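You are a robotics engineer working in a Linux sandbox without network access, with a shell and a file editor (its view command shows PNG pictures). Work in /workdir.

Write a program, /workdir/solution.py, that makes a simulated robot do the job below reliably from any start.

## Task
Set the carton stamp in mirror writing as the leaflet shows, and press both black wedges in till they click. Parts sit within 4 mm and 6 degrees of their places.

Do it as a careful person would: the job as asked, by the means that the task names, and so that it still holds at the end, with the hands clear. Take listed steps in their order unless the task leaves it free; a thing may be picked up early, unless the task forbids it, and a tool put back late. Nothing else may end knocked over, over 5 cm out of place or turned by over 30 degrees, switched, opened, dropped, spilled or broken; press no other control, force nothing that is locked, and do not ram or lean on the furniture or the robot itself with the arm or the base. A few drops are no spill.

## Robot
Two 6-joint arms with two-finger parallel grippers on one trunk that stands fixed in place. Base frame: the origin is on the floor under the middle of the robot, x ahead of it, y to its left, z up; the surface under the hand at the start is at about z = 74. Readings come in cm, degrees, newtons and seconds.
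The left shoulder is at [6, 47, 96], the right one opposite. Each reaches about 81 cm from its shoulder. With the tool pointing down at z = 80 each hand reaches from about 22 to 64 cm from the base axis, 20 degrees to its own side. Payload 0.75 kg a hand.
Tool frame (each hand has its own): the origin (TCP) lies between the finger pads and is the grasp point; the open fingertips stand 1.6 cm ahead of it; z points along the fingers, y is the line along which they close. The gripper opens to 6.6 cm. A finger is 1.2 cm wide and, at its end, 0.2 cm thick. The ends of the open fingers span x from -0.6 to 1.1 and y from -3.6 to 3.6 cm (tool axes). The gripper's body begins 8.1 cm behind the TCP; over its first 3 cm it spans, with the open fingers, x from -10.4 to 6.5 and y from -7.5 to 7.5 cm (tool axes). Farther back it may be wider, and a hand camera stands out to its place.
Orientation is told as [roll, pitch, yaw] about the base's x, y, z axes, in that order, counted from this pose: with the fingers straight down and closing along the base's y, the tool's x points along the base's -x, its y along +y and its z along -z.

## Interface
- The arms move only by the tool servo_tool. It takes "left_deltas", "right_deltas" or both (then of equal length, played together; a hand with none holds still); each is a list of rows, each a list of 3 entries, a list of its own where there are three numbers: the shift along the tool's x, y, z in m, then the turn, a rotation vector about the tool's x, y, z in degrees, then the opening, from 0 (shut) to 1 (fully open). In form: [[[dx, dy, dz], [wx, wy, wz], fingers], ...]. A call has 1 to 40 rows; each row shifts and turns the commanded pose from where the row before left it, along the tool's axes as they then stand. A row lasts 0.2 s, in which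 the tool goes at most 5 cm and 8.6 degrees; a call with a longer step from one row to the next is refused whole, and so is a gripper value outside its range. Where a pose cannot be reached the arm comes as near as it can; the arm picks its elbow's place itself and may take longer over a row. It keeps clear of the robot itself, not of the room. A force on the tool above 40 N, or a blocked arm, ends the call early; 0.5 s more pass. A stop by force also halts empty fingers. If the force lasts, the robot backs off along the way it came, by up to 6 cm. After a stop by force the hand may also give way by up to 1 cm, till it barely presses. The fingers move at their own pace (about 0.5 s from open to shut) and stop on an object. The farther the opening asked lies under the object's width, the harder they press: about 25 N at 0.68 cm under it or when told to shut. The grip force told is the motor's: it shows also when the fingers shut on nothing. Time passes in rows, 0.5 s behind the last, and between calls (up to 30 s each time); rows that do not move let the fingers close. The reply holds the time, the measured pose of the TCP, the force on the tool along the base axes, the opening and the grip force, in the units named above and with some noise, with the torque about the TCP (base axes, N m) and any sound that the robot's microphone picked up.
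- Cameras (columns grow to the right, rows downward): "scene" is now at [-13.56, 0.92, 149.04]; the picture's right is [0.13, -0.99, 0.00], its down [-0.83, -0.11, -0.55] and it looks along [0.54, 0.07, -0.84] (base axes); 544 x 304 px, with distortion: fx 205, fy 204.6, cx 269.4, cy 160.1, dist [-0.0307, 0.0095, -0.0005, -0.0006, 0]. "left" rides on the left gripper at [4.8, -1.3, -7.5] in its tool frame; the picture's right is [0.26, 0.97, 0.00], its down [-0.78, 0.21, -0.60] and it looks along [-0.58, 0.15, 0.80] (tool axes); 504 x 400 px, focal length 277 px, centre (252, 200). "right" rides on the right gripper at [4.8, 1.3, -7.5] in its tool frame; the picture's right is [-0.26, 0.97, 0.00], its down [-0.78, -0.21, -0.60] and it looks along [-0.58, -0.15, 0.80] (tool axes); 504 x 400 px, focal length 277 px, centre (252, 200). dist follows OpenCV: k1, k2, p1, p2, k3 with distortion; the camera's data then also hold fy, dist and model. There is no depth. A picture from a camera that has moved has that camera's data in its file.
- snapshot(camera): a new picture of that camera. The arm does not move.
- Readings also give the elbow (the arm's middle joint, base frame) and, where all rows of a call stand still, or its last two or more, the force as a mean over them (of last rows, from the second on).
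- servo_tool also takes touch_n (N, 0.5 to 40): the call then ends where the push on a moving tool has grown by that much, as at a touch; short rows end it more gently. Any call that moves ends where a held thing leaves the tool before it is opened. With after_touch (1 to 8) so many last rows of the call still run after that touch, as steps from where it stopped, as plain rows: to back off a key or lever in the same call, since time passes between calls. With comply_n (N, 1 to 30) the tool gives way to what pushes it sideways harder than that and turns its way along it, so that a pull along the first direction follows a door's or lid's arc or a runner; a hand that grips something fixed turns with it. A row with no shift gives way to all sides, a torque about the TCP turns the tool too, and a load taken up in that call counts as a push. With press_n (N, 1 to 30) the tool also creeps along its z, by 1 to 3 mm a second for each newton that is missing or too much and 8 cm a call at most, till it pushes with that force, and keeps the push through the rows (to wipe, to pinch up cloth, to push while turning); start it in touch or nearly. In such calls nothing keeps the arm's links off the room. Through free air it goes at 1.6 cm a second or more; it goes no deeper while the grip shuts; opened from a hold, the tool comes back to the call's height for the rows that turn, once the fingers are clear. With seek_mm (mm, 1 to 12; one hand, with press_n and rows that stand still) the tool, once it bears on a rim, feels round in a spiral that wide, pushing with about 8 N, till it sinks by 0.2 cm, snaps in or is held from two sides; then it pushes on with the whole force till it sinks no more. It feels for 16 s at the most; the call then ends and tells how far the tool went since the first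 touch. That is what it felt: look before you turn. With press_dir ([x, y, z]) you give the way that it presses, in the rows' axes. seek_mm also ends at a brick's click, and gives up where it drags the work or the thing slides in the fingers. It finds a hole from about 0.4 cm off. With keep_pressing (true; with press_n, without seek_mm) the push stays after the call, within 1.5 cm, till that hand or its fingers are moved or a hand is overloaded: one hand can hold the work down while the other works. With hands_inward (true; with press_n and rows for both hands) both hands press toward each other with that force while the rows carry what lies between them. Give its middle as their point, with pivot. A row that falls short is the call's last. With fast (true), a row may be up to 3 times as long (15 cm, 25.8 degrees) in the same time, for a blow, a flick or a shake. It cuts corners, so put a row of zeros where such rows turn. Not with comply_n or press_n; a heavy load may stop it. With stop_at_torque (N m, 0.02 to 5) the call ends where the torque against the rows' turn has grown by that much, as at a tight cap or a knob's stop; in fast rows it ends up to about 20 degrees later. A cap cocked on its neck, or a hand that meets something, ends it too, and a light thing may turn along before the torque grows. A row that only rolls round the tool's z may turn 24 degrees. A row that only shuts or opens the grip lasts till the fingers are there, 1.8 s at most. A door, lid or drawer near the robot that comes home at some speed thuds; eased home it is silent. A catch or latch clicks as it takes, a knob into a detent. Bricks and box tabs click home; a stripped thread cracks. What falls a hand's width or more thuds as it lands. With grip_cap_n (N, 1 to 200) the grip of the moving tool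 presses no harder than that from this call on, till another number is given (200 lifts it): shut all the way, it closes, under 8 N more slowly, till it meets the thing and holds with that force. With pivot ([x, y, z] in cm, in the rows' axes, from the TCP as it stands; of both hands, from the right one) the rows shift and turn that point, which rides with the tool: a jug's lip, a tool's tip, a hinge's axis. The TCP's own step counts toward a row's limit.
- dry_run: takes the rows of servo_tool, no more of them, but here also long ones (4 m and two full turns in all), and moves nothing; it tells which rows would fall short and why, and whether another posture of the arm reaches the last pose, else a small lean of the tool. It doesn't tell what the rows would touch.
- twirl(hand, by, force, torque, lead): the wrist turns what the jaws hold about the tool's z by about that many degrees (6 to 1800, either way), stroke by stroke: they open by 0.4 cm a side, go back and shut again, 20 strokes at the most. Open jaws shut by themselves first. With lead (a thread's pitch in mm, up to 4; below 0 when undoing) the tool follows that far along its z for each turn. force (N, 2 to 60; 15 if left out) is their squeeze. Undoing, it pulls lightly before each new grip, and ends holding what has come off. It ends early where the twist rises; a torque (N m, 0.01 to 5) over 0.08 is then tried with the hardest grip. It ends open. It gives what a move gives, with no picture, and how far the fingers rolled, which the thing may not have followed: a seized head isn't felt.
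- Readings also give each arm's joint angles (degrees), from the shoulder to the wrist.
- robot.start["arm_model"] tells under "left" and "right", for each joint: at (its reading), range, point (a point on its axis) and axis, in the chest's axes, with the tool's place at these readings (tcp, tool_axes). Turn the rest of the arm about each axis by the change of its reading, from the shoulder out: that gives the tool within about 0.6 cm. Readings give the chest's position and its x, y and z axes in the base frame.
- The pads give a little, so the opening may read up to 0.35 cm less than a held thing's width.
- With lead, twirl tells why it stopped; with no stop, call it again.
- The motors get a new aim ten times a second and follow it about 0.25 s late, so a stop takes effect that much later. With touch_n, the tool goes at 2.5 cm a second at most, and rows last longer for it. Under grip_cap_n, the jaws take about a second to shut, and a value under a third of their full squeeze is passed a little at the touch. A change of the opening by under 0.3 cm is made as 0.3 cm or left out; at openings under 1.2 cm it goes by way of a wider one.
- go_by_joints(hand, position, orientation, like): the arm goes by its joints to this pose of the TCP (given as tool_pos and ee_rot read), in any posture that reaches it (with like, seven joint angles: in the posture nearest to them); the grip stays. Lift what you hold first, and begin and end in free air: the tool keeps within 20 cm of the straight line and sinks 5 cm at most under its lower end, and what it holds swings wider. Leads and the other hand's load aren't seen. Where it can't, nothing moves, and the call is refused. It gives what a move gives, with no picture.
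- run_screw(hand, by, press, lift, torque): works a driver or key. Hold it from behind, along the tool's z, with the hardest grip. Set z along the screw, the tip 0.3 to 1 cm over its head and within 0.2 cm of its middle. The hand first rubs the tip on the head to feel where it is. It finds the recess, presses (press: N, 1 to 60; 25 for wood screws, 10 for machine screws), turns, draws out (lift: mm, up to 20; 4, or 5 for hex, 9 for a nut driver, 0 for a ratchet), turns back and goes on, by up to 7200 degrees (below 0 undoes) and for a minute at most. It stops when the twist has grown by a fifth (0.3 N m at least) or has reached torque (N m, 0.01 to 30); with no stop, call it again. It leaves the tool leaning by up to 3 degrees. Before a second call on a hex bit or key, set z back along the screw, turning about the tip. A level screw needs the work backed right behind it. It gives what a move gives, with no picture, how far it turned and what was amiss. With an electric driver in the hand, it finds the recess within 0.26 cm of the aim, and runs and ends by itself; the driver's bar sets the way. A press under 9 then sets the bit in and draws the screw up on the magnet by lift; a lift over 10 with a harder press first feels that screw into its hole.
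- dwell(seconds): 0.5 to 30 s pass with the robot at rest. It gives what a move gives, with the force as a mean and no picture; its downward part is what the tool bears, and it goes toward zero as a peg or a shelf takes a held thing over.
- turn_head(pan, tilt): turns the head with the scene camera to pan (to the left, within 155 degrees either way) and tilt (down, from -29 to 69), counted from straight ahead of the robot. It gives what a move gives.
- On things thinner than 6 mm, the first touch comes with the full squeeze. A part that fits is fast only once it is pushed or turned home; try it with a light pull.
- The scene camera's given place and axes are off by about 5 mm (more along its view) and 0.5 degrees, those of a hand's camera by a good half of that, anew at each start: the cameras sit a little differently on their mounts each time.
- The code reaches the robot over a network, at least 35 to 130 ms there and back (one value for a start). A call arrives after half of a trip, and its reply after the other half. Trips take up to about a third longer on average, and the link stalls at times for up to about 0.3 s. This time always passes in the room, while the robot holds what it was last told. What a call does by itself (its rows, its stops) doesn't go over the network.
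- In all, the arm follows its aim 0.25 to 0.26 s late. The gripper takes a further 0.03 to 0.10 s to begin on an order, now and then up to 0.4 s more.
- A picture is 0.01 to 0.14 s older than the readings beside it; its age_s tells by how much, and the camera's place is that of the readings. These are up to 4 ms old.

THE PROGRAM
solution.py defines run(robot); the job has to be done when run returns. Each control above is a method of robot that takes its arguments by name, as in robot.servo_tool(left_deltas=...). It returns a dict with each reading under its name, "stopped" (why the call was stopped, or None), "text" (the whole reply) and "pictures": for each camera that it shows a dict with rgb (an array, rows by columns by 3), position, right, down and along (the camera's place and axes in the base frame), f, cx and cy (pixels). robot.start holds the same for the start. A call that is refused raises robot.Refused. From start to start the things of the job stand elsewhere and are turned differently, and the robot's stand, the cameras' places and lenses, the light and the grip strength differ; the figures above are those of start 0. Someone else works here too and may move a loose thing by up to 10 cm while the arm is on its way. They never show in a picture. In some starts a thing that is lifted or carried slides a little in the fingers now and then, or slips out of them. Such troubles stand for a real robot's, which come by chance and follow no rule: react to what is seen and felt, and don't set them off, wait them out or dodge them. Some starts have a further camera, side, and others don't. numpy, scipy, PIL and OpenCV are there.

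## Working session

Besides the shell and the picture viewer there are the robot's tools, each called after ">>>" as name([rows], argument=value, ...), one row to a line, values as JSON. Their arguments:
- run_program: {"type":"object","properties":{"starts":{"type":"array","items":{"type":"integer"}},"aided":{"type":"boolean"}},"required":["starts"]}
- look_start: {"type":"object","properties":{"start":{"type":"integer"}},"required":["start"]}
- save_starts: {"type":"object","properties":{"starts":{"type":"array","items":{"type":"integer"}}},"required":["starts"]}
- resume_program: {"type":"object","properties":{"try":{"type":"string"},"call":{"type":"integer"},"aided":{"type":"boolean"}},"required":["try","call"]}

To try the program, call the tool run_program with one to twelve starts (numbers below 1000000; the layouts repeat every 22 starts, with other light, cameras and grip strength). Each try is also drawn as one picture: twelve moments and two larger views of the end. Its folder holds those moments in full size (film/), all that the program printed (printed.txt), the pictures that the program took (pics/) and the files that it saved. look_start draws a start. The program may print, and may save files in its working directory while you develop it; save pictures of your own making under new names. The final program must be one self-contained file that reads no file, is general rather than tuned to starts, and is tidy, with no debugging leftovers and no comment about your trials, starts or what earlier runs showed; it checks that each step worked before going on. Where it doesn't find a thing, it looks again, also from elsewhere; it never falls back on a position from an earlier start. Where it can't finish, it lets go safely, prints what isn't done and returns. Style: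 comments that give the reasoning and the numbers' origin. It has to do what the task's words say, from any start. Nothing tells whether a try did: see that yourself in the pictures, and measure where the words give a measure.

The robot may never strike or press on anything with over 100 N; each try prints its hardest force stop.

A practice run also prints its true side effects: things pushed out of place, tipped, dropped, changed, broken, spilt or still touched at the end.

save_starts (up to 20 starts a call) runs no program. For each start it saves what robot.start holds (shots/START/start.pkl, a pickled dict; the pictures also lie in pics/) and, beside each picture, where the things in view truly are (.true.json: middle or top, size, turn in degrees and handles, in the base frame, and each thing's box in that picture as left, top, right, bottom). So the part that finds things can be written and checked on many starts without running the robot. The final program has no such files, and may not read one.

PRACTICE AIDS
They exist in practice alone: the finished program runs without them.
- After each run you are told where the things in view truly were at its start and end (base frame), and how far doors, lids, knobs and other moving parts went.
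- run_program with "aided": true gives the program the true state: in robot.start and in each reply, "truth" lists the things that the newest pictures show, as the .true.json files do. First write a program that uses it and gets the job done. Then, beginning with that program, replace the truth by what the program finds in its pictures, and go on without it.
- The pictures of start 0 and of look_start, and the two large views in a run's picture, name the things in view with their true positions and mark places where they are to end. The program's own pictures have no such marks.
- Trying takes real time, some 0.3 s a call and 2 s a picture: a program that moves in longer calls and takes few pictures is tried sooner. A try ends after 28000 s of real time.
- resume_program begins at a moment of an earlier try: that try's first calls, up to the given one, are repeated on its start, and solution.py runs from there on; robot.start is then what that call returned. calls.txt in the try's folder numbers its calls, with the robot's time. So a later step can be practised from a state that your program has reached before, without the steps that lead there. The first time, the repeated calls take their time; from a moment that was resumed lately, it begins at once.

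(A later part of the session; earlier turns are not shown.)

```bash
cd /workdir; ls; wc -l src/*; cat src/a_geom.py src/b_things.py
```

```text
an1.py
an2.py
an3.py
an4.py
an5.py
an6.py
an7.py
build.py
dev.py
dev_tail.py
dv.py
exp1.py
exp2.py
fake.py
fit0.py
glyphs.pkl
hy.py
l4.pkl
lib0.py
mont.py
ol.py
pics
runs
shots
solution.py
src
start0
sub.py
t1.py
t2.py
t3.py
t4.py
t5.py
t6.py
t7.py
up.py
v
vt.py
x1.py
x2.py
  116 src/a_geom.py
  207 src/b_things.py
  310 src/c_view.py
  365 src/d_world.py
  253 src/e_plan.py
  211 src/f_arm.py
  380 src/g_job.py
 1842 total
import itertools

import cv2
import numpy as np
from scipy.spatial import ConvexHull
from scipy.spatial.transform import Rotation

# ---------------------------------------------------------------------------------------------
# Geometry. Lengths are in cm, angles in degrees. A pose is a 4 x 4 matrix, and the helpers
# also take stacks of them, so that thousands of candidate poses can be tested at once.
# ---------------------------------------------------------------------------------------------
X, Y, Z = 0, 1, 2


def shift(x, y, z):
    x, y, z = np.broadcast_arrays(x, y, z)
    pose = np.tile(np.eye(4), x.shape + (1, 1))
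    pose[..., :3, 3] = np.stack([x, y, z], -1)
    return pose


def turn(axis, degrees):
    angle = np.radians(degrees)
    i, j = (axis + 1) % 3, (axis + 2) % 3
    pose = np.tile(np.eye(4), np.shape(angle) + (1, 1))
    pose[..., i, i] = pose[..., j, j] = np.cos(angle)
    pose[..., j, i] = np.sin(angle)
    pose[..., i, j] = -np.sin(angle)
    return pose


def inverse(pose):
    back = np.zeros_like(pose)
    back[..., :3, :3] = np.swapaxes(pose[..., :3, :3], -1, -2)
    back[..., :3, 3:] = -back[..., :3, :3] @ pose[..., :3, 3:]
    back[..., 3, 3] = 1
    return back


def carry(pose, points):
    """Points (n, 3) given in the frame of a pose, in the frame that the pose is given in."""
    return points @ np.swapaxes(pose[..., :3, :3], -1, -2) + pose[..., None, :3, 3]


def nudge(six):
    """The pose made of a shift and a rotation vector."""
    pose = shift(*six[:3])
    pose[:3, :3] = Rotation.from_rotvec(six[3:], degrees=True).as_matrix()
    return pose


def between(start, end):
    """The shift and rotation vector, in the axes of start, that lead from start to end."""
    step = inverse(start) @ end
    return np.r_[step[:3, 3], Rotation.from_matrix(step[:3, :3]).as_rotvec(degrees=True)]


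def heading(pose, axis=X):
    return np.degrees(np.arctan2(pose[..., Y, axis], pose[..., X, axis]))


def grid(*ranges):
    """Every combination of the values, as one flat array for each range."""
    return [values.ravel() for values in np.meshgrid(*ranges, indexing="ij")]


# ---------------------------------------------------------------------------------------------
# Kinematics. Link lengths and joint ranges are those of robot.start["arm_model"].
# ---------------------------------------------------------------------------------------------
SIDE = {"left": -1, "right": 1}
UPPER_ARM, FOREARM, HAND = 30.594, 30.0, 19.974
ELBOW_KINK = 11.31  # the elbow sits this far ahead of the upper arm's zero direction
FINGERS_DOWN = np.diag([-1.0, 1, -1, 1])  # the tool's axes at roll = pitch = yaw = 0


def shoulder(hand):
    return np.array([6.0, -47.0 * SIDE[hand], 96.0])


def bearing(hand, place):
    """The azimuth under which a place lies from a shoulder."""
    away = place - shoulder(hand)
    return np.degrees(np.arctan2(away[..., Y], away[..., X]))


def forward(hand, joints):
    """Tool pose for the six joint angles."""
    q, side = np.moveaxis(np.asarray(joints, float), -1, 0), SIDE[hand]
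    return (shift(*shoulder(hand)) @ turn(Z, side * q[0]) @ turn(Y, q[1] + ELBOW_KINK)
            @ shift(0, 0, UPPER_ARM) @ turn(Y, q[2] - ELBOW_KINK) @ shift(0, 0, FOREARM)
            @ turn(Z, side * q[3]) @ turn(Y, q[4]) @ turn(Z, side * q[5]) @ shift(0, 0, HAND))


def backward(hand, tool):
    """Joint angles for a tool pose, elbow up and wrist bent forward; NaN if it is too far."""
    side = SIDE[hand]
    wrist = tool[..., :3, 3] - HAND * tool[..., :3, Z] - shoulder(hand)
    span = np.linalg.norm(wrist, axis=-1)
    with np.errstate(invalid="ignore"):
        bend = np.arccos((span**2 - UPPER_ARM**2 - FOREARM**2) / (2 * UPPER_ARM * FOREARM))
        rise = np.arccos((span**2 + UPPER_ARM**2 - FOREARM**2) / (2 * UPPER_ARM * span))
        waist, upper, bend = np.degrees([np.arctan2(wrist[..., Y], wrist[..., X]),
                                         np.arccos(wrist[..., Z] / span) - rise, bend])
        rest = inverse(turn(Z, waist) @ turn(Y, upper + bend)) @ tool
        roll, pitch, spin = np.degrees([np.arctan2(rest[..., Y, Z], rest[..., X, Z]),
                                        np.arccos(np.clip(rest[..., Z, Z], -1, 1)),
                                        np.arctan2(rest[..., Z, Y], -rest[..., Z, X])])
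    return np.stack([side * waist, upper - ELBOW_KINK, bend + ELBOW_KINK,
                     side * roll, pitch, side * spin], -1)


def tool_reading(reply, hand):
    roll, pitch, yaw = reply[hand + "_ee_rot"]
    return (shift(*reply[hand + "_tool_pos"]) @ turn(Z, yaw) @ turn(Y, pitch) @ turn(X, roll)
            @ FINGERS_DOWN)


# ---------------------------------------------------------------------------------------------
# The things of the job. Sizes were measured in close pictures. A thing's own frame lies in the
# middle of its box, with z up as it stands in the stamp; a block's y points to its letter's top.
# ---------------------------------------------------------------------------------------------
TABLE_TOP = 74.0
WORK_AREA = np.array([[20, -57], [80, 57]])  # the table top in front of the robot's platform
TABLE, WOOD, RED, GREY, BLACK, HIDDEN = range(6)  # what a pixel shows
RELIEF = 0.3  # a letter stands this high on its block
GLYPH_CELL = 0.02

# The chase's x points away from the robot and its y to the left, away from the yellow bar.
CHASE_TOP, CHASE_FLOOR = 1.2, 0.1
ROW_X = (3.27, -3.27)  # middles of the far and the near channel
ROW_WIDTH, ROW_END = 4.1, 10.0

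# The rows in the leaflet's order, each from the yellow bar to the left: seen from the robot it
# reads FRAGILE over an arrow, GLASS and a goblet, in mirror writing.
ORDER = (["F", "R", "A", "G", "I", "L", "E", "wedge"],
         ["arrow", "G", "L", "A", "S", "S", "goblet", "wedge"])


def bar(x0, x1, y0, y1):
    return np.array([(x0, y0), (x1, y0), (x1, y1), (x0, y1)])


def arc(x, y, rx, ry, start, end):
    """A curved stroke, 0.5 wide like all strokes, along an ellipse."""
    angle = np.radians(np.linspace(start, end, 40))
    outer, inner = (np.c_[x + (rx + d) * np.cos(angle), y + (ry + d) * np.sin(angle)]
                    for d in (0.25, -0.25))
    return np.vstack([outer, inner[::-1]])


# Each block's width, and its mirrored sign as polygons on its top.
BLOCKS = {
    "F": (2.4, [bar(0.45, 0.95, -1.55, 1.55), bar(-0.95, 0.95, 1.05, 1.55),
                bar(-0.57, 0.5, -0.25, 0.25)]),
    "R": (2.8, [bar(0.65, 1.15, -1.55, 1.55), bar(-0.15, 0.7, 1.05, 1.55),
                bar(-0.15, 0.7, -0.25, 0.25), arc(-0.15, 0.65, 0.68, 0.65, 90, 270),
                [(-0.45, -0.2), (0.1, -0.2), (-0.6, -1.55), (-1.15, -1.55)]]),
    "A": (3.2, [[(-1.35, -1.55), (-0.35, 1.55), (0, 1.55), (0, 0.85), (-0.8, -1.55)],
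                [(1.35, -1.55), (0.35, 1.55), (0, 1.55), (0, 0.85), (0.8, -1.55)],
                bar(-0.7, 0.7, -0.9, -0.4)]),
    "G": (3.0, [arc(0, 0, 1.0, 1.3, 130, -180), bar(-1.25, 0, -0.35, 0.15)]),
    "I": (1.4, [bar(-0.25, 0.25, -1.55, 1.55)]),
    "L": (2.2, [bar(0.35, 0.85, -1.55, 1.55), bar(-0.85, 0.85, -1.55, -1.05)]),
    "E": (2.6, [bar(0.55, 1.05, -1.55, 1.55), bar(-1.05, 1.05, 1.05, 1.55),
                bar(-0.63, 0.6, -0.25, 0.25), bar(-1.05, 1.05, -1.55, -1.05)]),
    "S": (2.7, [arc(0, 0.65, 0.85, 0.65, 150, -90), arc(0, -0.65, 0.85, 0.65, 330, 90)]),
    "arrow": (1.8, [[(0, 1.55), (0.68, 0.3), (-0.68, 0.3)], bar(-0.25, 0.25, -0.95, 0.35),
                    bar(-0.65, 0.65, -1.55, -1.15)]),
    "goblet": (2.0, [[(-0.75, 1.55), (-0.75, 0.65), (-0.65, 0.25), (-0.4, -0.05), (0, -0.2),
                      (0.4, -0.05), (0.65, 0.25), (0.75, 0.65), (0.75, 1.55)],
                     bar(-0.14, 0.14, -1.3, 0), bar(-0.55, 0.55, -1.55, -1.2)]),
}
EITHER_WAY_ROUND = ("I", "S", "wedge")  # these look the same after a half turn


def box(low, high):
    return np.array(list(itertools.product(*zip(low, high))), float)


def along_edge(start, end, spacing):
    """Points on an edge, clear of its corners, and its direction at each of them."""
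    length = np.linalg.norm(end - start)
    share = np.linspace(0.12, length - 0.12, max(2, round(length / spacing)))[:, None] / length
    return start + share * (end - start), np.tile((end - start) / length, (len(share), 1))


def stack(rows):
    """Joins a list of tuples of arrays into one array for each place in the tuples."""
    return [np.concatenate(column) for column in zip(*rows)]


class Shape:
    """A convex body of one colour, with or without a red sign on its top."""

    def __init__(self, corners, colour, sign=(), spacing=0.25):
        self.corners, self.colour = corners, colour
        self.size = 2 * np.abs(corners).max(0)
        self.top = corners[:, Z].max()
        planes = np.unique(ConvexHull(corners).equations.round(6) + 0.0, axis=0)
        self.normals, self.offsets = planes[:, :3], -planes[:, 3]
        on_face = np.abs(corners @ self.normals.T - self.offsets) < 1e-3
        edges = []
        for a, b in itertools.combinations(range(len(corners)), 2):
            faces = np.flatnonzero(on_face[a] & on_face[b])
            if len(faces) == 2:
                points, tangents = along_edge(corners[a], corners[b], spacing)
                edges.append((points, tangents, np.tile(self.normals[faces], (len(points), 1, 1))))
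        self.edges = stack(edges)
        self.glyph = None
        if sign:
            self.draw(sign)

    def draw(self, sign):
        """Rasters the sign and samples its outline, leaving out the corners."""
        self.glyph = np.zeros((201, 201), np.uint8)
        for polygon in sign:
            cells = np.round((np.array(polygon) / GLYPH_CELL + 100) * 16).astype(np.int32)
            cv2.fillPoly(self.glyph, [cells], 1, shift=4)
        marks = []
        for line in cv2.findContours(self.glyph, cv2.RETR_LIST, cv2.CHAIN_APPROX_NONE)[0]:
            line = (line[:, 0] - 100) * GLYPH_CELL
            ahead, behind = np.roll(line, -6, 0), np.roll(line, 6, 0)
            keep = np.flatnonzero(np.linalg.norm(ahead + behind - 2 * line, axis=1) < 0.055)[::8]
            tangents = np.c_[ahead - behind, np.zeros(len(line))][keep]
            marks.append((np.c_[line[keep], np.full(len(keep), self.top)],
                          tangents / np.linalg.norm(tangents, axis=1, keepdims=True)))
        points, tangents = stack(marks)
        outward = np.cross(tangents, [0, 0, 1])
        outward[self.inked(points + 0.06 * outward)] *= -1
        self.marks = points, tangents, outward

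    def inked(self, points):
        cells = np.clip(points[..., :2] / GLYPH_CELL + 100.5, 0, 200).astype(int)
        return self.glyph[cells[..., Y], cells[..., X]] > 0

    def cast(self, poses, eye, rays):
        """For each pose and ray: how far the ray runs to the body (or inf), and what it meets."""
        origin = np.einsum("hji,hj->hi", poses[:, :3, :3], eye - poses[:, :3, 3])
        rays = (rays @ poses[:, :3, :3]).astype(np.float32)
        near, far = np.zeros(rays.shape[:2], np.float32), np.full(rays.shape[:2], 1e4, np.float32)
        with np.errstate(divide="ignore", invalid="ignore"):
            for normal, offset in zip(self.normals.astype(np.float32), self.offsets):
                slope = rays @ normal
                reach = (offset - origin @ normal).astype(np.float32)[:, None] / slope
                near = np.where(slope < 0, np.maximum(near, reach), near)
                far = np.where(slope > 0, np.minimum(far, reach), far)
        depth = np.where(near < far, near, np.inf)
        colour = np.full(depth.shape, self.colour)
        if self.glyph is not None:
            for height in (self.top + 0.04, self.top + RELIEF):
                reach = (height - origin[:, Z:]) / (rays[..., Z] + 1e-9)
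                red = (reach > 0) & (reach < depth) & self.inked(
                    origin[:, None, :2] + reach[..., None] * rays[..., :2])
                depth, colour = np.where(red, reach, depth), np.where(red, RED, colour)
        return depth, colour

    def outline(self, eye):
        """The edges that show from eye: points, tangents, and directions away from the thing."""
        points, tangents, faces = self.edges
        facing = np.einsum("nfi,ni->nf", faces, eye - points) > 0
        rim = facing[:, 0] != facing[:, 1]
        lines = [(points[rim], tangents[rim], faces[rim].sum(1))]
        if self.glyph is not None and eye[Z] > self.top + 1:
            # The sign's walls are red too: where one faces the eye, the red ends at its foot.
            points, tangents, outward = self.marks
            averted = np.sum(outward * (eye - points), 1, keepdims=True) < 0
            lines.append((points + averted * [0, 0, RELIEF], tangents, outward))
        return stack(lines)


SHAPES = {kind: Shape(box((-width / 2, -2, -1.25), (width / 2, 2, 1.25 - RELIEF)), WOOD, sign)
          for kind, (width, sign) in BLOCKS.items()}
SHAPES["wedge"] = Shape(np.vstack([box((-1.1, -2, -0.75), (1.1, 2, 1.6)),
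                                   box((-0.75, -2, -1.6), (0.75, 2, -1.6))[::2]]), BLACK)
SHAPES["chase"] = Shape(box((-6.9, -11.6, -CHASE_TOP), (6.9, 11.6, CHASE_TOP)), GREY, spacing=0.4)


def chase_marks():
    """Edges of the yellow bar and of the brass pads on which the wedges come to sit."""
    lines = []
    for corners, height in [(bar(-5.53, 5.53, -11.58, -10.41), CHASE_TOP),
                            (bar(1.9, 4.72, 8.16, 9.59), CHASE_FLOOR),
                            (bar(-4.72, -1.9, 8.16, 9.59), CHASE_FLOOR)]:
        corners = np.c_[corners, np.full(4, height)]
        lines += [along_edge(corners[k - 1], corners[k], 0.3) for k in range(4)]
    points, tangents = stack(lines)
    return points, tangents, np.cross(tangents, [0, 0, 1])


CHASE_MARKS = chase_marks()


def resting_ways(kind):
    """The part's poses on a level top at z = 0, upright first."""
    ways = np.array([turn(X, 0), turn(Y, 90), turn(Y, -90), turn(X, 90), turn(X, -90),
                     turn(X, 180)])
    ways[:, Z, 3] = np.abs(ways[:, Z, :3]) @ SHAPES[kind].size / 2
    return ways


class Thing:
    """A part or the chase, and where it is believed to be."""

    def __init__(self, kind, pose):
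        self.kind, self.pose = kind, pose
        self.read_from = np.inf  # from how near a block's sign was read
        self.lead = 0.0  # by how much a wedge's pose has beaten the other ways that it may lie
        self.sights = []  # the directions from which it has been inspected
        self.home = False  # pushed along its row, or pressed in

    @property
    def doubtful(self):
        sure = self.lead >= 1 if self.kind == "wedge" else self.read_from < 24
        return not sure and len(self.sights) < 3

    @property
    def shape(self):
        return SHAPES[self.kind]

    @property
    def place(self):
        return self.pose[:3, 3]
```

```bash
cd /workdir; cat src/c_view.py
```

```text
# ---------------------------------------------------------------------------------------------
# Pictures of the hand cameras. A thing is first matched by the colours that it would show, and
# its pose is then fitted to its edges, which are found to a fraction of a pixel.
# ---------------------------------------------------------------------------------------------
FINGERTIP = np.array([0.35, 0, 1.6])  # the middle of the fingers' ends, in the tool frame

# How well a pixel's colour (column) agrees with the expected one (row). Shadow makes the chase
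# dark and gloss makes a wedge grey, so those two agree in part. Red counts double, because it
# alone tells blocks of like size apart.
AGREEMENT = np.array([[1, 0, 0, 0, 0, 0], [0, 1, 0, 0.2, 0.2, 0], [0, 0, 2, 0, 0, 0],
                      [0, 0, 0, 1, 0.6, 0], [0, 0, 0, 0.6, 1, 0]])


def in_area(points):
    return np.all((points[..., :2] > WORK_AREA[0]) & (points[..., :2] < WORK_AREA[1]), -1)


def finger_corners(gap, side, depth, front, back, inner, outer):
    """A finger's cross-section at some depth behind its end."""
    return [(x, side * (gap / 2 + y), FINGERTIP[Z] - depth)
            for x in (front, back) for y in (inner, outer)]


def finger_hulls(gap):
    """Convex pieces that enclose the fingers, which widen from their ends like pyramids."""
    sections = [(0, 0.82, -0.13, 0, 0.32), (5, 1.87, -1.88, 0.3, 2.6), (7.6, 3.6, -3.2, 0.3, 4.5)]
    return [np.array(finger_corners(gap, side, *sections[k])
                     + finger_corners(gap, side, *sections[k + 1]))
            for side in (-1, 1) for k in (0, 1)]


def finger_edges(gap):
    """The three edges of each finger that the hand's own camera sees against the room."""
    lines = []
    for side in (-1, 1):
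        front, back = np.array([0.82, gap / 2, 1.6]), np.array([-0.13, gap / 2, 1.6])
        flank = front + [0, 0.32, 0]
        for start, end, outward in [(flank, flank + [0.53, 1.0, -2.5], (1, 1, 1)),
                                    (front, back, (0, -1, 1)),
                                    (back, back + [-1.22, 0.35, -3.5], (-1, -1, 0))]:
            points, tangents = along_edge(start, end, 0.2)
            lines.append([rows * [1, side, 1] for rows in
                          (points, tangents, np.tile(outward, (len(points), 1)))])
    return stack(lines)


def chroma(rgb):
    """Log ratios red/green and green/blue, which do not change with light and shadow."""
    smooth = cv2.GaussianBlur(rgb.astype(np.float32), (0, 0), 0.8) + 4
    return (np.log(smooth[..., 0] / smooth[..., 1]), np.log(smooth[..., 1] / smooth[..., 2]),
            smooth.mean(2))


def table_colour(rgb):
    """Chroma and brightness of the teal table: the white balance for a camera."""
    channels = chroma(rgb)
    teal = channels[0] < np.percentile(channels[0], 15) + 0.12
    return [float(np.median(channel[teal])) for channel in channels]


def camera_pose(picture):
    axes = np.c_[picture["right"], picture["down"], picture["along"]]
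    pose = shift(*picture["position"])
    pose[:3, :3] = Rotation.from_matrix(axes).as_matrix()
    return pose


def sample(image, pixels):
    pixels = pixels.astype(np.float32)
    return cv2.remap(image, pixels[..., 0], pixels[..., 1], cv2.INTER_LINEAR,
                     borderMode=cv2.BORDER_REPLICATE)


class View:
    """One picture, with the pose of its camera and a colour class for each pixel."""

    def __init__(self, picture, camera, table):
        self.rgb, self.camera = picture["rgb"].astype(np.float32), camera
        self.focal = picture["f"]
        self.centre = np.array([picture["cx"], picture["cy"]]) - 0.5
        warm, yellow, bright = chroma(picture["rgb"])
        warm, yellow = warm - table[0], yellow - table[1]
        # Against the table, (warm, yellow) is about (0.4, 0.1) for grey and black, (0.57, 0.33)
        # for wood, (1.4, 0.3) for red and (0.6, 1) for brass; the limits lie halfway between.
        teal = warm < 0.2
        level = np.median(bright[teal]) if teal.mean() > 0.05 else table[2]
        wood = (yellow > np.where(bright > level, 0.13, 0.24)) & (bright > level / 3)
        self.colours = np.select([teal, yellow > 0.62, warm > 0.95, wood],
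                                 [TABLE, GREY, RED, WOOD], BLACK).astype(np.uint8)
        # Each kind of edge is looked for in a feature that falls across it, from inside out.
        self.features = {"warm": warm, "yellow": 0.5 * yellow, "dark": -0.4 * np.log(bright),
                         "black": warm * np.isin(self.colours, (TABLE, BLACK))}

    def tell_chase(self, chase):
        """Parts the chase's grey from black, which is darker and, in any light, less blue."""
        over = np.zeros(self.colours.shape, np.uint8)
        self.fill(over, carry(chase.pose, chase.shape.corners), 1, 4)
        over = (over > 0) & (self.colours == BLACK)
        if over.any():
            # By this measure a wedge lies 0.26 above the chase, and a shadow on it 0.07.
            black = cv2.GaussianBlur(self.features["warm"] + 2 * self.features["yellow"]
                                     + 0.4 * self.features["dark"], (0, 0), 1)
            grey = over & (black < np.percentile(black[over], 35) + 0.15)
            self.colours[grey], self.features["black"][grey] = GREY, 0

    @property
    def eye(self):
        return self.camera[:3, 3]

    def pixels(self, points):
        local = (points - self.eye) @ self.camera[:3, :3]
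        return local[..., :2] / np.maximum(local[..., 2:], 0.3) * self.focal + self.centre

    def rays(self, pixels):
        local = np.c_[(pixels - self.centre) / self.focal, np.ones(len(pixels))]
        return local @ self.camera[:3, :3].T

    def on_level(self, pixels, height):
        rays = self.rays(pixels)
        return self.eye + rays * (height - self.eye[Z]) / np.minimum(rays[:, Z:], -1e-3)

    def fill(self, image, points, value, margin):
        hull = cv2.convexHull(self.pixels(points).round().astype(np.int32))
        cv2.fillConvexPoly(image, hull, value)
        cv2.polylines(image, [hull], True, value, 2 * margin + 1)

    def colour_at(self, pixels):
        column, row = np.moveaxis(pixels.round().astype(int), -1, 0)
        rows, columns = self.colours.shape
        inside = (row >= 0) & (row < rows) & (column >= 0) & (column < columns)
        return np.where(inside, self.colours[row * inside, column * inside], HIDDEN)

    def scene(self, things, pixels):
        """Depth and colour that these things, on the bare table, would give at the pixels."""
        rays = self.rays(pixels)
        depth, colour = np.full(len(rays), np.inf), np.full(len(rays), TABLE)
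        for thing in things:
            corners = self.pixels(carry(thing.pose, thing.shape.corners))
            if np.any(corners.min(0) > pixels.max(0)) or np.any(corners.max(0) < pixels.min(0)):
                continue
            near, shown = (rows[0] for rows in thing.shape.cast(thing.pose[None], self.eye, rays))
            if thing.kind == "chase":
                near = self.into_channels(thing, rays, near)
            colour, depth = np.where(near < depth, shown, colour), np.minimum(near, depth)
        return depth, colour

    def into_channels(self, chase, rays, depth):
        """Rays that meet the chase's box over a channel run on to its floor."""
        met = carry(inverse(chase.pose), self.eye + np.minimum(depth, 1e3)[:, None] * rays)
        through = ((np.abs(np.abs(met[:, X]) - ROW_X[0]) < ROW_WIDTH / 2)
                   & (np.abs(met[:, Y]) < ROW_END))
        return np.where(through, depth + (CHASE_TOP - CHASE_FLOOR) / np.abs(rays[:, Z]), depth)

    def edges(self, points, tangents, outward, feature, reach):
        """Looks across each expected edge, up to reach pixels, for a fall of the feature.

        Returns which were found, where, and the edges' outward normals in the picture.
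        """
        expected = self.pixels(points)
        normals = (self.pixels(points + 0.01 * tangents) - expected)[:, ::-1] * [1, -1]
        normals /= np.linalg.norm(normals, axis=1, keepdims=True) + 1e-9
        normals *= np.sign(np.sum((self.pixels(points + 0.01 * outward) - expected) * normals, 1,
                                  keepdims=True))

        def across(image, offsets):
            return sample(image, expected[:, None] + normals[:, None] * offsets[..., None])

        offsets = np.arange(-reach - 1.5, reach + 1.6, 0.5)
        profile = across(self.features[feature], offsets[None])
        fall, offsets = profile[:, :-6] - profile[:, 6:], offsets[3:-3]
        best = np.argmax(fall * (1 - 0.4 * (offsets / reach)**2), 1)
        offset, found = offsets[best], fall[np.arange(len(best)), best] > 0.1
        for _ in range(2):
            # The edge lies where the colours on its two sides are mixed half and half.
            colours = across(self.rgb, offset[:, None] + np.arange(-2.5, 2.6, 0.5))
            inner, outer = colours[:, :2].mean(1)[:, None], colours[:, -2:].mean(1)[:, None]
            share = (np.sum((colours - outer) * (inner - outer), 2)
                     / (np.sum((inner - outer)**2, 2) + 1e-6))
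            offset = offset + 3.5 * (np.clip(share[:, 2:-2], -0.1, 1.1).mean(1) - 0.5)
        seen = expected + normals * offset[:, None]
        for side in (-3, 3):
            found &= self.colour_at(seen + side * normals) != HIDDEN
        return found, seen, normals

    def slopes(self, points, normals):
        """How far each point moves along its normal in the picture for 1 cm along x, y and z."""
        local = (points - self.eye) @ self.camera[:3, :3]
        inward = np.sum(normals * local[:, :2], 1) / local[:, Z]
        return (np.c_[normals, -inward] * self.focal / local[:, Z:]) @ self.camera[:3, :3].T


def displaced(pose, six, axes):
    """The pose shifted along and turned about the given axes, which run through its middle."""
    six = np.atleast_2d(six)
    moved = np.broadcast_to(pose, (len(six), 4, 4)).copy()
    spin = Rotation.from_rotvec(six[:, 3:] @ axes.T, degrees=True).as_matrix()
    moved[:, :3, :3] = spin @ moved[:, :3, :3]
    moved[:, :3, 3] += six[:, :3] @ axes.T
    return moved


class Patch:
    """Some hundred pixels round a place, against which poses of one thing are scored."""

    def __init__(self, view, points, others, count=700):
        corners = view.pixels(points)
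        low, high = corners.min(0).clip(-150, 650), corners.max(0).clip(-150, 650)
        stride = max(1.0, np.sqrt(np.prod(high - low) / count))
        self.random = np.random.default_rng(0)
        pixels = np.stack(grid(*(np.arange(a, b + stride, stride) for a, b in zip(low, high))), 1)
        self.pixels = (pixels + self.random.uniform(-0.5, 0.5, pixels.shape) * stride).round()
        self.eye, self.rays = view.eye, view.rays(self.pixels)
        self.seen = view.colour_at(self.pixels)
        self.depth, expected = view.scene(others, self.pixels)
        # Beyond the table there may be any colour, so none that is seen there proves a thing.
        known = np.isfinite(self.depth) | in_area(view.on_level(self.pixels, TABLE_TOP))
        self.explained = np.where(known | (self.seen == TABLE), AGREEMENT[expected, self.seen], 1)

    def render(self, shape, poses):
        depth, colour = shape.cast(poses, self.eye, self.rays)
        return np.isfinite(depth), (depth < self.depth) & (self.seen != HIDDEN), colour

    def gain(self, shape, poses):
        """How many more pixels are explained with the thing at each pose than without it."""
        _, shown, colour = self.render(shape, poses)
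        return np.sum(shown * (AGREEMENT[colour, self.seen] - self.explained), 1)

    def judge(self, shape, pose):
        """The share of the thing that is in sight, and how well it matches there (0 to 1)."""
        covered, shown, colour = (rows[0] for rows in self.render(shape, pose[None]))
        agrees = AGREEMENT[colour, self.seen] >= np.clip(self.explained, 0.5, 1)
        match = np.sum(shown & agrees) / max(1, shown.sum())
        red, seen_red = shown & (colour == RED), shown & (self.seen == RED)
        if np.sum(red | seen_red) > 0.08 * shown.sum():
            match = min(match, 0.25 + np.sum(red & seen_red) / np.sum(red | seen_red))
        return shown.sum() / max(1, covered.sum()), match

    def search(self, shape, poses, slack, axes=np.eye(3), rounds=4):
        """Climbs from the best of the poses by random steps that start at slack and shrink."""
        gains = self.gain(shape, poses)
        for scale in np.geomspace(1, 0.15, rounds):
            best = np.argsort(-gains, kind="stable")[:3]
            steps = self.random.normal(size=(16 * len(best), 6)) * slack * scale
            tries = displaced(np.repeat(poses[best], 16, 0), steps, axes)
            poses = np.concatenate([poses[best], tries])
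            gains = np.r_[gains[best], self.gain(shape, tries)]
        return poses[np.argmax(gains)], gains.max()


def measure(view, thing, others, reach):
    """A thing's edges in the view: model points, normals and the pixels where they were seen."""
    eye = carry(inverse(thing.pose), view.eye[None])[0]
    lines = [(*thing.shape.outline(eye), "black" if thing.kind == "wedge" else "warm")]
    if thing.kind == "chase":
        lines.append((*CHASE_MARKS, "yellow"))
    found = []
    for local, tangents, outward, feature in lines:
        points, axes = carry(thing.pose, local), thing.pose[:3, :3]
        good, seen, normals = view.edges(points, tangents @ axes.T, outward @ axes.T, feature,
                                         reach)
        distance = (points - view.eye) @ view.camera[:3, Z]
        blockers = others + [thing] * (feature == "yellow")
        for side in (-2, 2):
            depth, _ = view.scene(blockers, view.pixels(points) + side * normals)
            good &= (distance > 2) & (depth > distance - 0.4)
        found.append((local[good], normals[good], seen[good]))
    return stack(found)


def twist_slopes(slopes, points, centre, axes):
    """Pixel movement for shifts along (cm) and turns about (degrees) axes through centre."""
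    return np.c_[slopes @ axes, np.radians(np.cross(points - centre, slopes)) @ axes]


def misfit(view, thing, others):
    """Fits a resting thing to its edges; returns how far they still miss, on average in px^2."""
    anchor, change = thing.pose, np.zeros(6)
    prior = np.diag(1 / np.array([1, 1, 0.3, 1, 1, 10])**2)
    for reach in (6, 3, 3):
        local, normals, seen = measure(view, thing, others, reach)
        for _ in range(2):
            points = carry(thing.pose, local)
            miss = np.sum((seen - view.pixels(points)) * normals, 1)
            rows = twist_slopes(view.slopes(points, normals), points, thing.place, np.eye(3))
            weight = 1 / (1 + (2 * miss / reach)**2)
            change += np.linalg.solve(prior + rows.T @ (weight[:, None] * rows),
                                      rows.T @ (weight * miss) - prior @ change)
            thing.pose = displaced(anchor, change, np.eye(3))[0]
    thing.pose = displaced(anchor, change * (ON_TABLE > 0), np.eye(3))[0]
    lost = max(0, 0.85 * len(thing.shape.outline(carry(inverse(anchor), view.eye[None])[0])[0])
               - len(miss))
    return (np.minimum(miss**2, 4).sum() + 4 * lost + change @ prior @ change) / (len(miss) + lost)


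def true_mount(picture, mount, gap, table):
    """The camera's pose on the hand, shifted till the fingers lie where the picture has them."""
    view, lines = View(picture, mount.copy(), table), finger_edges(gap)
    for reach in (20, 12, 6, 3, 3):
        good, seen, normals = view.edges(*lines, "dark", reach)
        points, seen, normals = lines[0][good], seen[good], normals[good]
        for _ in range(4):
            miss = np.sum((view.pixels(points) - seen) * normals, 1)
            slopes, weight = view.slopes(points, normals), 1 / (1 + (6 * miss / reach)**2)
            stiffness = 10.0  # a mount is off by some 0.3 cm
            view.camera[:3, 3] += np.linalg.solve(
                slopes.T @ (weight[:, None] * slopes) + stiffness * np.eye(3),
                slopes.T @ (weight * miss) - stiffness * (view.eye - mount[:3, 3]))
    return view.camera, np.sum(np.abs(miss) < 1) / len(good)
```

```bash
cd /workdir; cat src/d_world.py
```

```text
# ---------------------------------------------------------------------------------------------
# What the robot knows. The hands truly lie up to 1 cm and 6 degrees from where they are read,
# so each picture also corrects a model of its arm: a Kalman filter whose state holds the errors
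# of both arms and the pose of the chase, which serves as their common landmark.
# ---------------------------------------------------------------------------------------------
# An arm's errors and their likely sizes: an offset for each joint, sag of shoulder, elbow and
# wrist under their load, and a rest (shift and turn of the tool) that holds only nearby.
ERROR_SIZE = np.array([0.7, 0.7, 1, 2, 2, 3] + [0.7, 0.7, 1] + [0.12] * 3 + [0.35] * 3)
ERRORS = {"left": slice(0, 15), "right": slice(15, 30)}
CHASE_STATE = slice(30, 33)  # x, y, heading

# How far a thing may lie from where it is expected, as shifts and turns.
ON_TABLE = np.array([1, 1, 0, 0, 0, 8])
ANYHOW = np.array([0.6, 0.6, 0.4, 12, 12, 12])
IN_CHASE = np.array([0.1, 0.6, 0, 0, 0, 1])
IN_HAND = np.array([0.4, 0.08, 0.4, 1.5, 7, 1.5])  # tool axes: the jaws fix y and two turns

FAR = 48  # beyond this distance a letter's strokes are under 3 px wide


def joint_errors(errors, joints):
    """By how much the true joint angles exceed their readings."""
    upper = np.sin(np.radians(joints[..., 1] + ELBOW_KINK))
    fore = np.sin(np.radians(joints[..., 1] + joints[..., 2]))
    hand = forward("left", joints * [0, 1, 1, 1, 1, 0])[..., X, Z]
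    load = np.stack([0 * upper, 0.5 * upper + 0.35 * fore + 0.15 * hand, 0.7 * fore + 0.3 * hand,
                     0 * upper, hand, 0 * upper], -1)
    return errors[:6] + load * [0, errors[6], errors[7], 0, errors[8], 0]


class World:
    def __init__(self):
        self.state = np.zeros(33)
        self.covariance = np.diag(np.r_[ERROR_SIZE, ERROR_SIZE, 1, 1, 1]**2)
        self.last_joints = {}
        self.chase = None
        self.loose = []  # parts that still have to be set
        self.rows = [[], []]  # parts that stand in the channels, from right to left
        self.held = None
        self.lost = []  # places from which a part has gone

    def things(self):
        things = [self.chase, self.held] + self.rows[0] + self.rows[1] + self.loose
        return [thing for thing in things if thing is not None]

    def tool(self, hand, joints, state=None):
        """Where the tool truly is when the joints read these angles."""
        errors = (self.state if state is None else state)[ERRORS[hand]]
        return forward(hand, joints + joint_errors(errors, joints)) @ nudge(errors[9:])

    def joints(self, hand, tool):
        """The joint readings at which the tool truly has this pose."""
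        errors = self.state[ERRORS[hand]]
        true = backward(hand, tool @ inverse(nudge(errors[9:])))
        return true - joint_errors(errors, true - errors[:6])

    def arm_moved(self, hand, joints):
        """The local part of an arm's error fades as the arm leaves the place of its last look."""
        travel = np.abs(joints - self.last_joints.get(hand, joints)).sum()
        self.last_joints[hand] = joints
        rest, keep = np.arange(33)[ERRORS[hand]][9:], 0.95 * np.exp(-travel / 60)
        fade = np.ones(33)
        fade[rest] = keep
        self.state *= fade
        self.covariance *= np.outer(fade, fade)
        self.covariance[rest, rest] += (1 - keep**2) * ERROR_SIZE[9:]**2

    def chase_may_have_moved(self, distance):
        self.covariance[CHASE_STATE, CHASE_STATE] += np.diag([1, 1, 9]) * distance**2

    def place_chase(self, x, y, angle):
        self.state[CHASE_STATE] = x, y, angle
        self.chase.pose = shift(x, y, TABLE_TOP + CHASE_TOP) @ turn(Z, angle)

    def fit(self, view, hand, joints, mount, free, reaches):
        """Fits the arm's errors, the chase and the free things to the edges in the view.

        free lists (thing, slack, axes, held); a held thing rides with the camera.
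        """
        start, size = self.state.copy(), len(self.state)
        anchors = [inverse(view.camera) @ thing.pose if held else thing.pose
                   for thing, _, _, held in free]
        prior = np.zeros((size + 6 * len(free) + 1,) * 2)
        prior[:size, :size] = np.linalg.inv(self.covariance)
        # The last unknown is how far blur makes all edges seem to lie outward, in pixels.
        slacks = np.concatenate([slack for _, slack, _, _ in free] + [[0.3]])
        prior[size:, size:] = np.diag(1 / np.maximum(slacks, 0.01)**2)
        change = np.zeros(len(prior))
        camera_slopes = np.array([between(view.camera, self.tool(hand, joints, start + step) @ mount)
                                  for step in 0.01 * np.eye(size)]).T / 0.01
        fitted = [thing for thing, _, _, _ in free] + [self.chase] * (self.chase is not None)
        present = self.things()
        for reach in reaches:
            edges = [measure(view, thing, [other for other in present if other is not thing], reach)
                     for thing in fitted]
            for _ in range(3):
                information, pull = prior.copy(), -prior @ change
                for k, (thing, (local, normals, seen)) in enumerate(zip(fitted, edges)):
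                    points = carry(thing.pose, local)
                    miss = np.sum((seen - view.pixels(points)) * normals, 1) - change[-1]
                    slopes, rows = view.slopes(points, normals), np.zeros((len(miss), len(prior)))
                    rows[:, -1] = 1
                    axes, held = free[k][2:] if k < len(free) else (np.eye(3), False)
                    own = twist_slopes(slopes, points, thing.place, axes)
                    if k < len(free):
                        rows[:, size + 6 * k:size + 6 * k + 6] = own
                    if not held:
                        rows[:, :size] = -twist_slopes(slopes, points, view.eye,
                                                       view.camera[:3, :3]) @ camera_slopes
                    if thing is self.chase:
                        rows[:, CHASE_STATE] = own[:, [0, 1, 5]]
                    # Edges count as good to 1 px, as neighbours err alike; strays count less.
                    weight = 1 / (1 + (4 * miss / reach)**2)
                    information += rows.T @ (weight[:, None] * rows)
                    pull += rows.T @ (weight * miss)
                change += np.linalg.solve(information, pull)
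                self.state = start + change[:size]
                view.camera = self.tool(hand, joints) @ mount
                if self.chase is not None:
                    self.place_chase(*self.state[CHASE_STATE])
                for k, ((thing, _, axes, held), anchor) in enumerate(zip(free, anchors)):
                    thing.pose = displaced(view.camera @ anchor if held else anchor,
                                           change[size + 6 * k:size + 6 * k + 6], axes)[0]
        self.covariance = np.linalg.inv(information)[:size, :size]

    def patch(self, view, thing, margin, count=700):
        corners = thing.shape.corners + margin * np.sign(thing.shape.corners)
        others = [other for other in self.things() if other is not thing]
        return Patch(view, carry(thing.pose, corners), others, count)

    def find_chase(self, view):
        """Looks for the chase anywhere near the middle of the table, about square to the robot."""
        shape = SHAPES["chase"]
        x, y, angle = grid(np.arange(40, 67, 2.0), np.arange(-18, 19, 2.0), [-20, -10, 0, 10, 20])
        area = box((33, -30, TABLE_TOP), (72, 30, TABLE_TOP))
        patch = Patch(view, area, [], 2500)
        patch.seen[~in_area(view.on_level(patch.pixels, TABLE_TOP))] = HIDDEN
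        pose, _ = patch.search(shape, shift(x, y, TABLE_TOP + CHASE_TOP) @ turn(Z, angle),
                               ON_TABLE / 2)
        shown, match = patch.judge(shape, pose)
        if shown > 0.7 and match > 0.7:
            self.chase = self.chase or Thing("chase", pose)
            self.place_chase(*pose[:2, 3], heading(pose))
            self.chase_may_have_moved(3)

    def over_chase(self, point, margin):
        if self.chase is None:
            return False
        local = carry(inverse(self.chase.pose), point[None])[0]
        return bool(np.all(np.abs(local[:2]) < self.chase.shape.size[:2] / 2 + margin))

    def in_chase(self, part):
        return inverse(self.chase.pose) @ part.pose

    def left_face(self, part):
        """Where along its channel a part ends, in the chase's y."""
        return self.in_chase(part)[Y, 3] + part.shape.size[X] / 2

    def stands_in(self, part, row):
        """Whether a part stands in this channel as it should, within 0.35 cm and 6 degrees."""
        local = self.in_chase(part)
        facing = abs(local[X, Y]) if part.kind in EITHER_WAY_ROUND else local[X, Y]
        off = local[[X, Z], 3] - [ROW_X[row], CHASE_FLOOR + part.shape.size[Z] / 2]
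        return min(facing, local[Z, Z]) > 0.994 and np.all(np.abs(off) < 0.35)

    def settle(self, part, row, y):
        """Stands a part square in a channel, which leaves it free only along y."""
        half = 180 * (self.in_chase(part)[X, Y] < 0)
        part.pose = (self.chase.pose @ shift(ROW_X[row], y, CHASE_FLOOR + part.shape.size[Z] / 2)
                     @ turn(Z, half - 90))

    def slack(self, part):
        if part not in self.loose:
            return IN_CHASE
        level = np.abs(part.pose[Z, :3]).max() > 0.9995
        low = carry(part.pose, part.shape.corners)[:, Z].min() < TABLE_TOP + RELIEF + 0.1
        return ON_TABLE if level and low else ANYHOW

    def track_held(self, view, axes):
        """Finds the held part in the jaws. Returns its slack, which is small unless it has slid."""
        part = self.held
        if (view.eye - part.place)[Z] < 0.5 * np.linalg.norm(view.eye - part.place):
            return None  # seen against the room, it cannot be measured
        for spread in (1, 2.5):
            patch = self.patch(view, part, 0.8 * spread, 2000)
            pose, gain = patch.search(part.shape, part.pose[None], IN_HAND * spread / 1.5, axes, 6)
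            shown, match = patch.judge(part.shape, pose)
            if shown > 0.2 and match > 0.75:
                area = patch.render(part.shape, pose[None])[1].sum()
                if gain - patch.gain(part.shape, part.pose[None])[0] < 0.05 * area:
                    return IN_HAND / 5
                part.pose = pose
                return IN_HAND
        return None

    def forget(self, part):
        for parts in (self.loose, *self.rows):
            if part in parts:
                parts.remove(part)
        self.lost.append(part.place)

    def track(self, view):
        """Finds the known parts again, and forgets loose ones that are plainly not there."""
        found = []
        for part in self.rows[0] + self.rows[1] + self.loose:
            distance = np.linalg.norm(part.place - view.eye)
            corners = view.pixels(carry(part.pose, part.shape.corners))
            if distance > FAR or np.mean(view.colour_at(corners) != HIDDEN) < 0.25:
                continue
            patch = self.patch(view, part, 1.0)
            pose, _ = patch.search(part.shape, part.pose[None], self.slack(part) / 2)
            shown, match = patch.judge(part.shape, pose)
            if shown > 0.45 and match > 0.7:
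                part.pose = pose
                found.append(part)
                if part in self.loose and shown > 0.88:
                    self.read_again(view, patch, part, distance)
            elif part in self.loose:
                shown, match = patch.judge(part.shape, part.pose)
                if shown > 0.6 and match < 0.65:
                    self.forget(part)
        return found

    def read_again(self, view, patch, part, distance):
        """A nearer look may correct which block this is, or which way a wedge lies."""
        if part.kind == "wedge":
            self.weigh_wedge(view, part)
        elif distance < 0.75 * part.read_from or distance < 24 < part.read_from:
            pixels = patch.pixels[patch.render(part.shape, part.pose[None])[1][0]]
            again = self.recognise(view, pixels, list(BLOCKS), part)
            if again is not None:
                part.kind, part.pose, part.read_from = again.kind, again.pose, again.read_from

    def weigh_wedge(self, view, part):
        """Only its chamfers tell a wedge's foot, so each way it may lie is fitted to the edges."""
        if self.slack(part) is not ON_TABLE:
            return
        others = [other for other in self.things() if other is not part]
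        patch, trials = self.patch(view, part, 1.0), []
        angles = np.arange(0, 180, 7.5)
        for way in resting_ways("wedge")[[0, 1, 3, 5]]:
            poses = shift(*part.place[:2], TABLE_TOP) @ turn(Z, angles) @ way
            gains = patch.gain(part.shape, poses)
            best = np.argmax(gains)
            second = np.argmax(np.where(np.abs(np.sin(np.radians(angles - angles[best]))) > 0.5,
                                        gains, -np.inf))
            halves = (0,) if abs(way[Z, Z]) > 0.5 else (0, 180)
            for k, half in itertools.product((best, second), halves):
                trial = Thing("wedge", displaced(poses[k], [0, 0, 0, 0, 0, half], np.eye(3))[0])
                trials.append((misfit(view, trial, others), trial.pose))

        def alike(one, other):
            return one[:3, Z] @ other[:3, Z] > 0.9 and abs(one[:3, Y] @ other[:3, Y]) > 0.9

        least, pose = min(trials, key=lambda trial: trial[0])
        lead = (min(miss for miss, other in trials if not alike(pose, other)) - least) / (least + 0.1)
        if alike(pose, part.pose):
            part.pose, part.lead = pose, part.lead + lead
        else:
            if lead > part.lead:
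                part.pose = pose
            part.lead = abs(part.lead - lead)

    def strange_blobs(self, view, colours):
        """Pixel lists of the patches of these colours that no known thing accounts for."""
        mask = np.isin(view.colours, colours).astype(np.uint8)
        for thing in self.things():
            if thing is not self.chase:
                view.fill(mask, carry(thing.pose, thing.shape.corners), 0, 2)
        mask = cv2.morphologyEx(mask, cv2.MORPH_OPEN, np.ones((5, 5), np.uint8))
        count, index = cv2.connectedComponents(mask)
        for label in range(1, count):
            pixels = np.argwhere(index == label)[:, ::-1].astype(float)
            place = view.on_level(pixels.mean(0)[None], TABLE_TOP + 1.1)[0]
            area = len(pixels) * ((place - view.eye) @ view.camera[:3, Z] / view.focal)**2
            cut_off = np.mean(view.colour_at(pixels[::5] + bar(-3, 3, -3, 3)[:, None]) == HIDDEN)
            if (in_area(place) and np.linalg.norm(place - view.eye) < FAR and 2.5 < area < 50
                    and cut_off < 0.02):
                yield pixels

    def recognise(self, view, pixels, kinds, instead=None):
        """The part that explains a blob, if one of these kinds does."""
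        middle = pixels.mean(0)[None]
        place = view.on_level(middle, TABLE_TOP + 1.1)[0]
        on_chase = self.over_chase(view.on_level(middle, TABLE_TOP + 3)[0], 1.5)
        patch = Patch(view, place + box((-2.9, -2.9, -1.2), (2.9, 2.9, 2.5 + 2 * on_chase)),
                      [thing for thing in self.things() if thing is not instead], 1100)
        # Most parts rest as they were laid out. Only one that has gone missing may lie on another
        # face or, on the chase, askew on its floor, its rim or its blocks.
        fallen = [kind for kind in kinds
                  if self.count(kind) < 0 or (instead is not None and kind == instead.kind)]
        attempts = [(kinds, [1] if kinds == ["wedge"] else [0], [0], ON_TABLE / 4),
                    (fallen, range(6), [0], ON_TABLE / 4)]
        if on_chase:
            attempts.append((fallen, range(6), [1.3, 2.4, 3.8], ANYHOW / 1.5))
        best = None
        for candidates, faces, heights, slack in attempts:
            starts = []
            for kind, face, height in itertools.product(candidates, faces, heights):
                way = resting_ways(kind)[face]
                x, y, _ = view.on_level(middle, TABLE_TOP + height + way[Z, 3] - 0.1)[0]
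                poses = shift(x, y, TABLE_TOP + height) @ turn(Z, np.arange(0, 360, 10)) @ way
                gains = patch.gain(SHAPES[kind], poses)
                starts += [(gains[k], kind, poses[k]) for k in np.argsort(-gains)[:2]]
            for _, kind, pose in sorted(starts, key=lambda start: -start[0])[:5 + len(faces)]:
                pose, gain = patch.search(SHAPES[kind], pose[None], slack, rounds=5)
                if best is None or gain > best[0]:
                    best = gain, Thing(kind, pose)
            part = best[1]
            shown, match = patch.judge(part.shape, part.pose)
            depth, _ = part.shape.cast(part.pose[None], view.eye, view.rays(pixels[::3]))
            if shown > 0.7 and match > 0.78 and np.isfinite(depth).mean() > 0.85:
                distance = np.linalg.norm(view.eye - part.place)
                if (view.eye - part.place) @ part.pose[:3, Z] > 0.4 * distance:
                    part.read_from = distance
                return part
        return None

    def count(self, kind):
        """How many more parts of this kind are known than the leaflet asks for."""
        return (sum(thing.kind == kind for thing in self.things())
                - (ORDER[0] + ORDER[1]).count(kind))

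    def all_known(self):
        return len(self.things()) > len(ORDER[0] + ORDER[1])

    def discover(self, view):
        """Adds the parts that the view shows for the first time, as long as any is missing."""
        found = []
        for colours, kinds in (((WOOD, RED), list(BLOCKS)), ((BLACK,), ["wedge"])):
            if all(self.count(kind) >= 0 for kind in kinds):
                continue
            for pixels in self.strange_blobs(view, colours):
                part = self.recognise(view, pixels, kinds)
                if part is not None:
                    self.loose.append(part)
                    found.append(part)
                    if part.kind == "wedge":
                        self.weigh_wedge(view, part)
        return found

    def take_in(self, view, hand, joints, mount):
        """Updates everything from one picture. Returns the parts that were seen in it."""
        if self.chase is None:
            self.find_chase(view)
        if self.chase is not None:
            # The chase alone first sets the camera right; its edges count in the fit below.
            covariance, camera = self.covariance, view.camera
            self.fit(view, hand, joints, mount, [], (12, 6))
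            self.covariance = covariance
            if self.held is not None:
                self.held.pose = view.camera @ inverse(camera) @ self.held.pose
            view.tell_chase(self.chase)
        axes = (view.camera @ inverse(mount))[:3, :3]
        slack = None if self.held is None else self.track_held(view, axes)
        free = [] if slack is None else [(self.held, slack, axes, True)]
        parts = self.track(view) + self.discover(view)
        free += [(part, 2 * self.slack(part), np.eye(3), False) for part in parts]
        self.fit(view, hand, joints, mount, free, (6, 3, 2))
        for row, parts in enumerate(self.rows):
            for part in parts:
                self.settle(part, row, self.in_chase(part)[Y, 3])
        return [part for part, _, _, _ in free]
```

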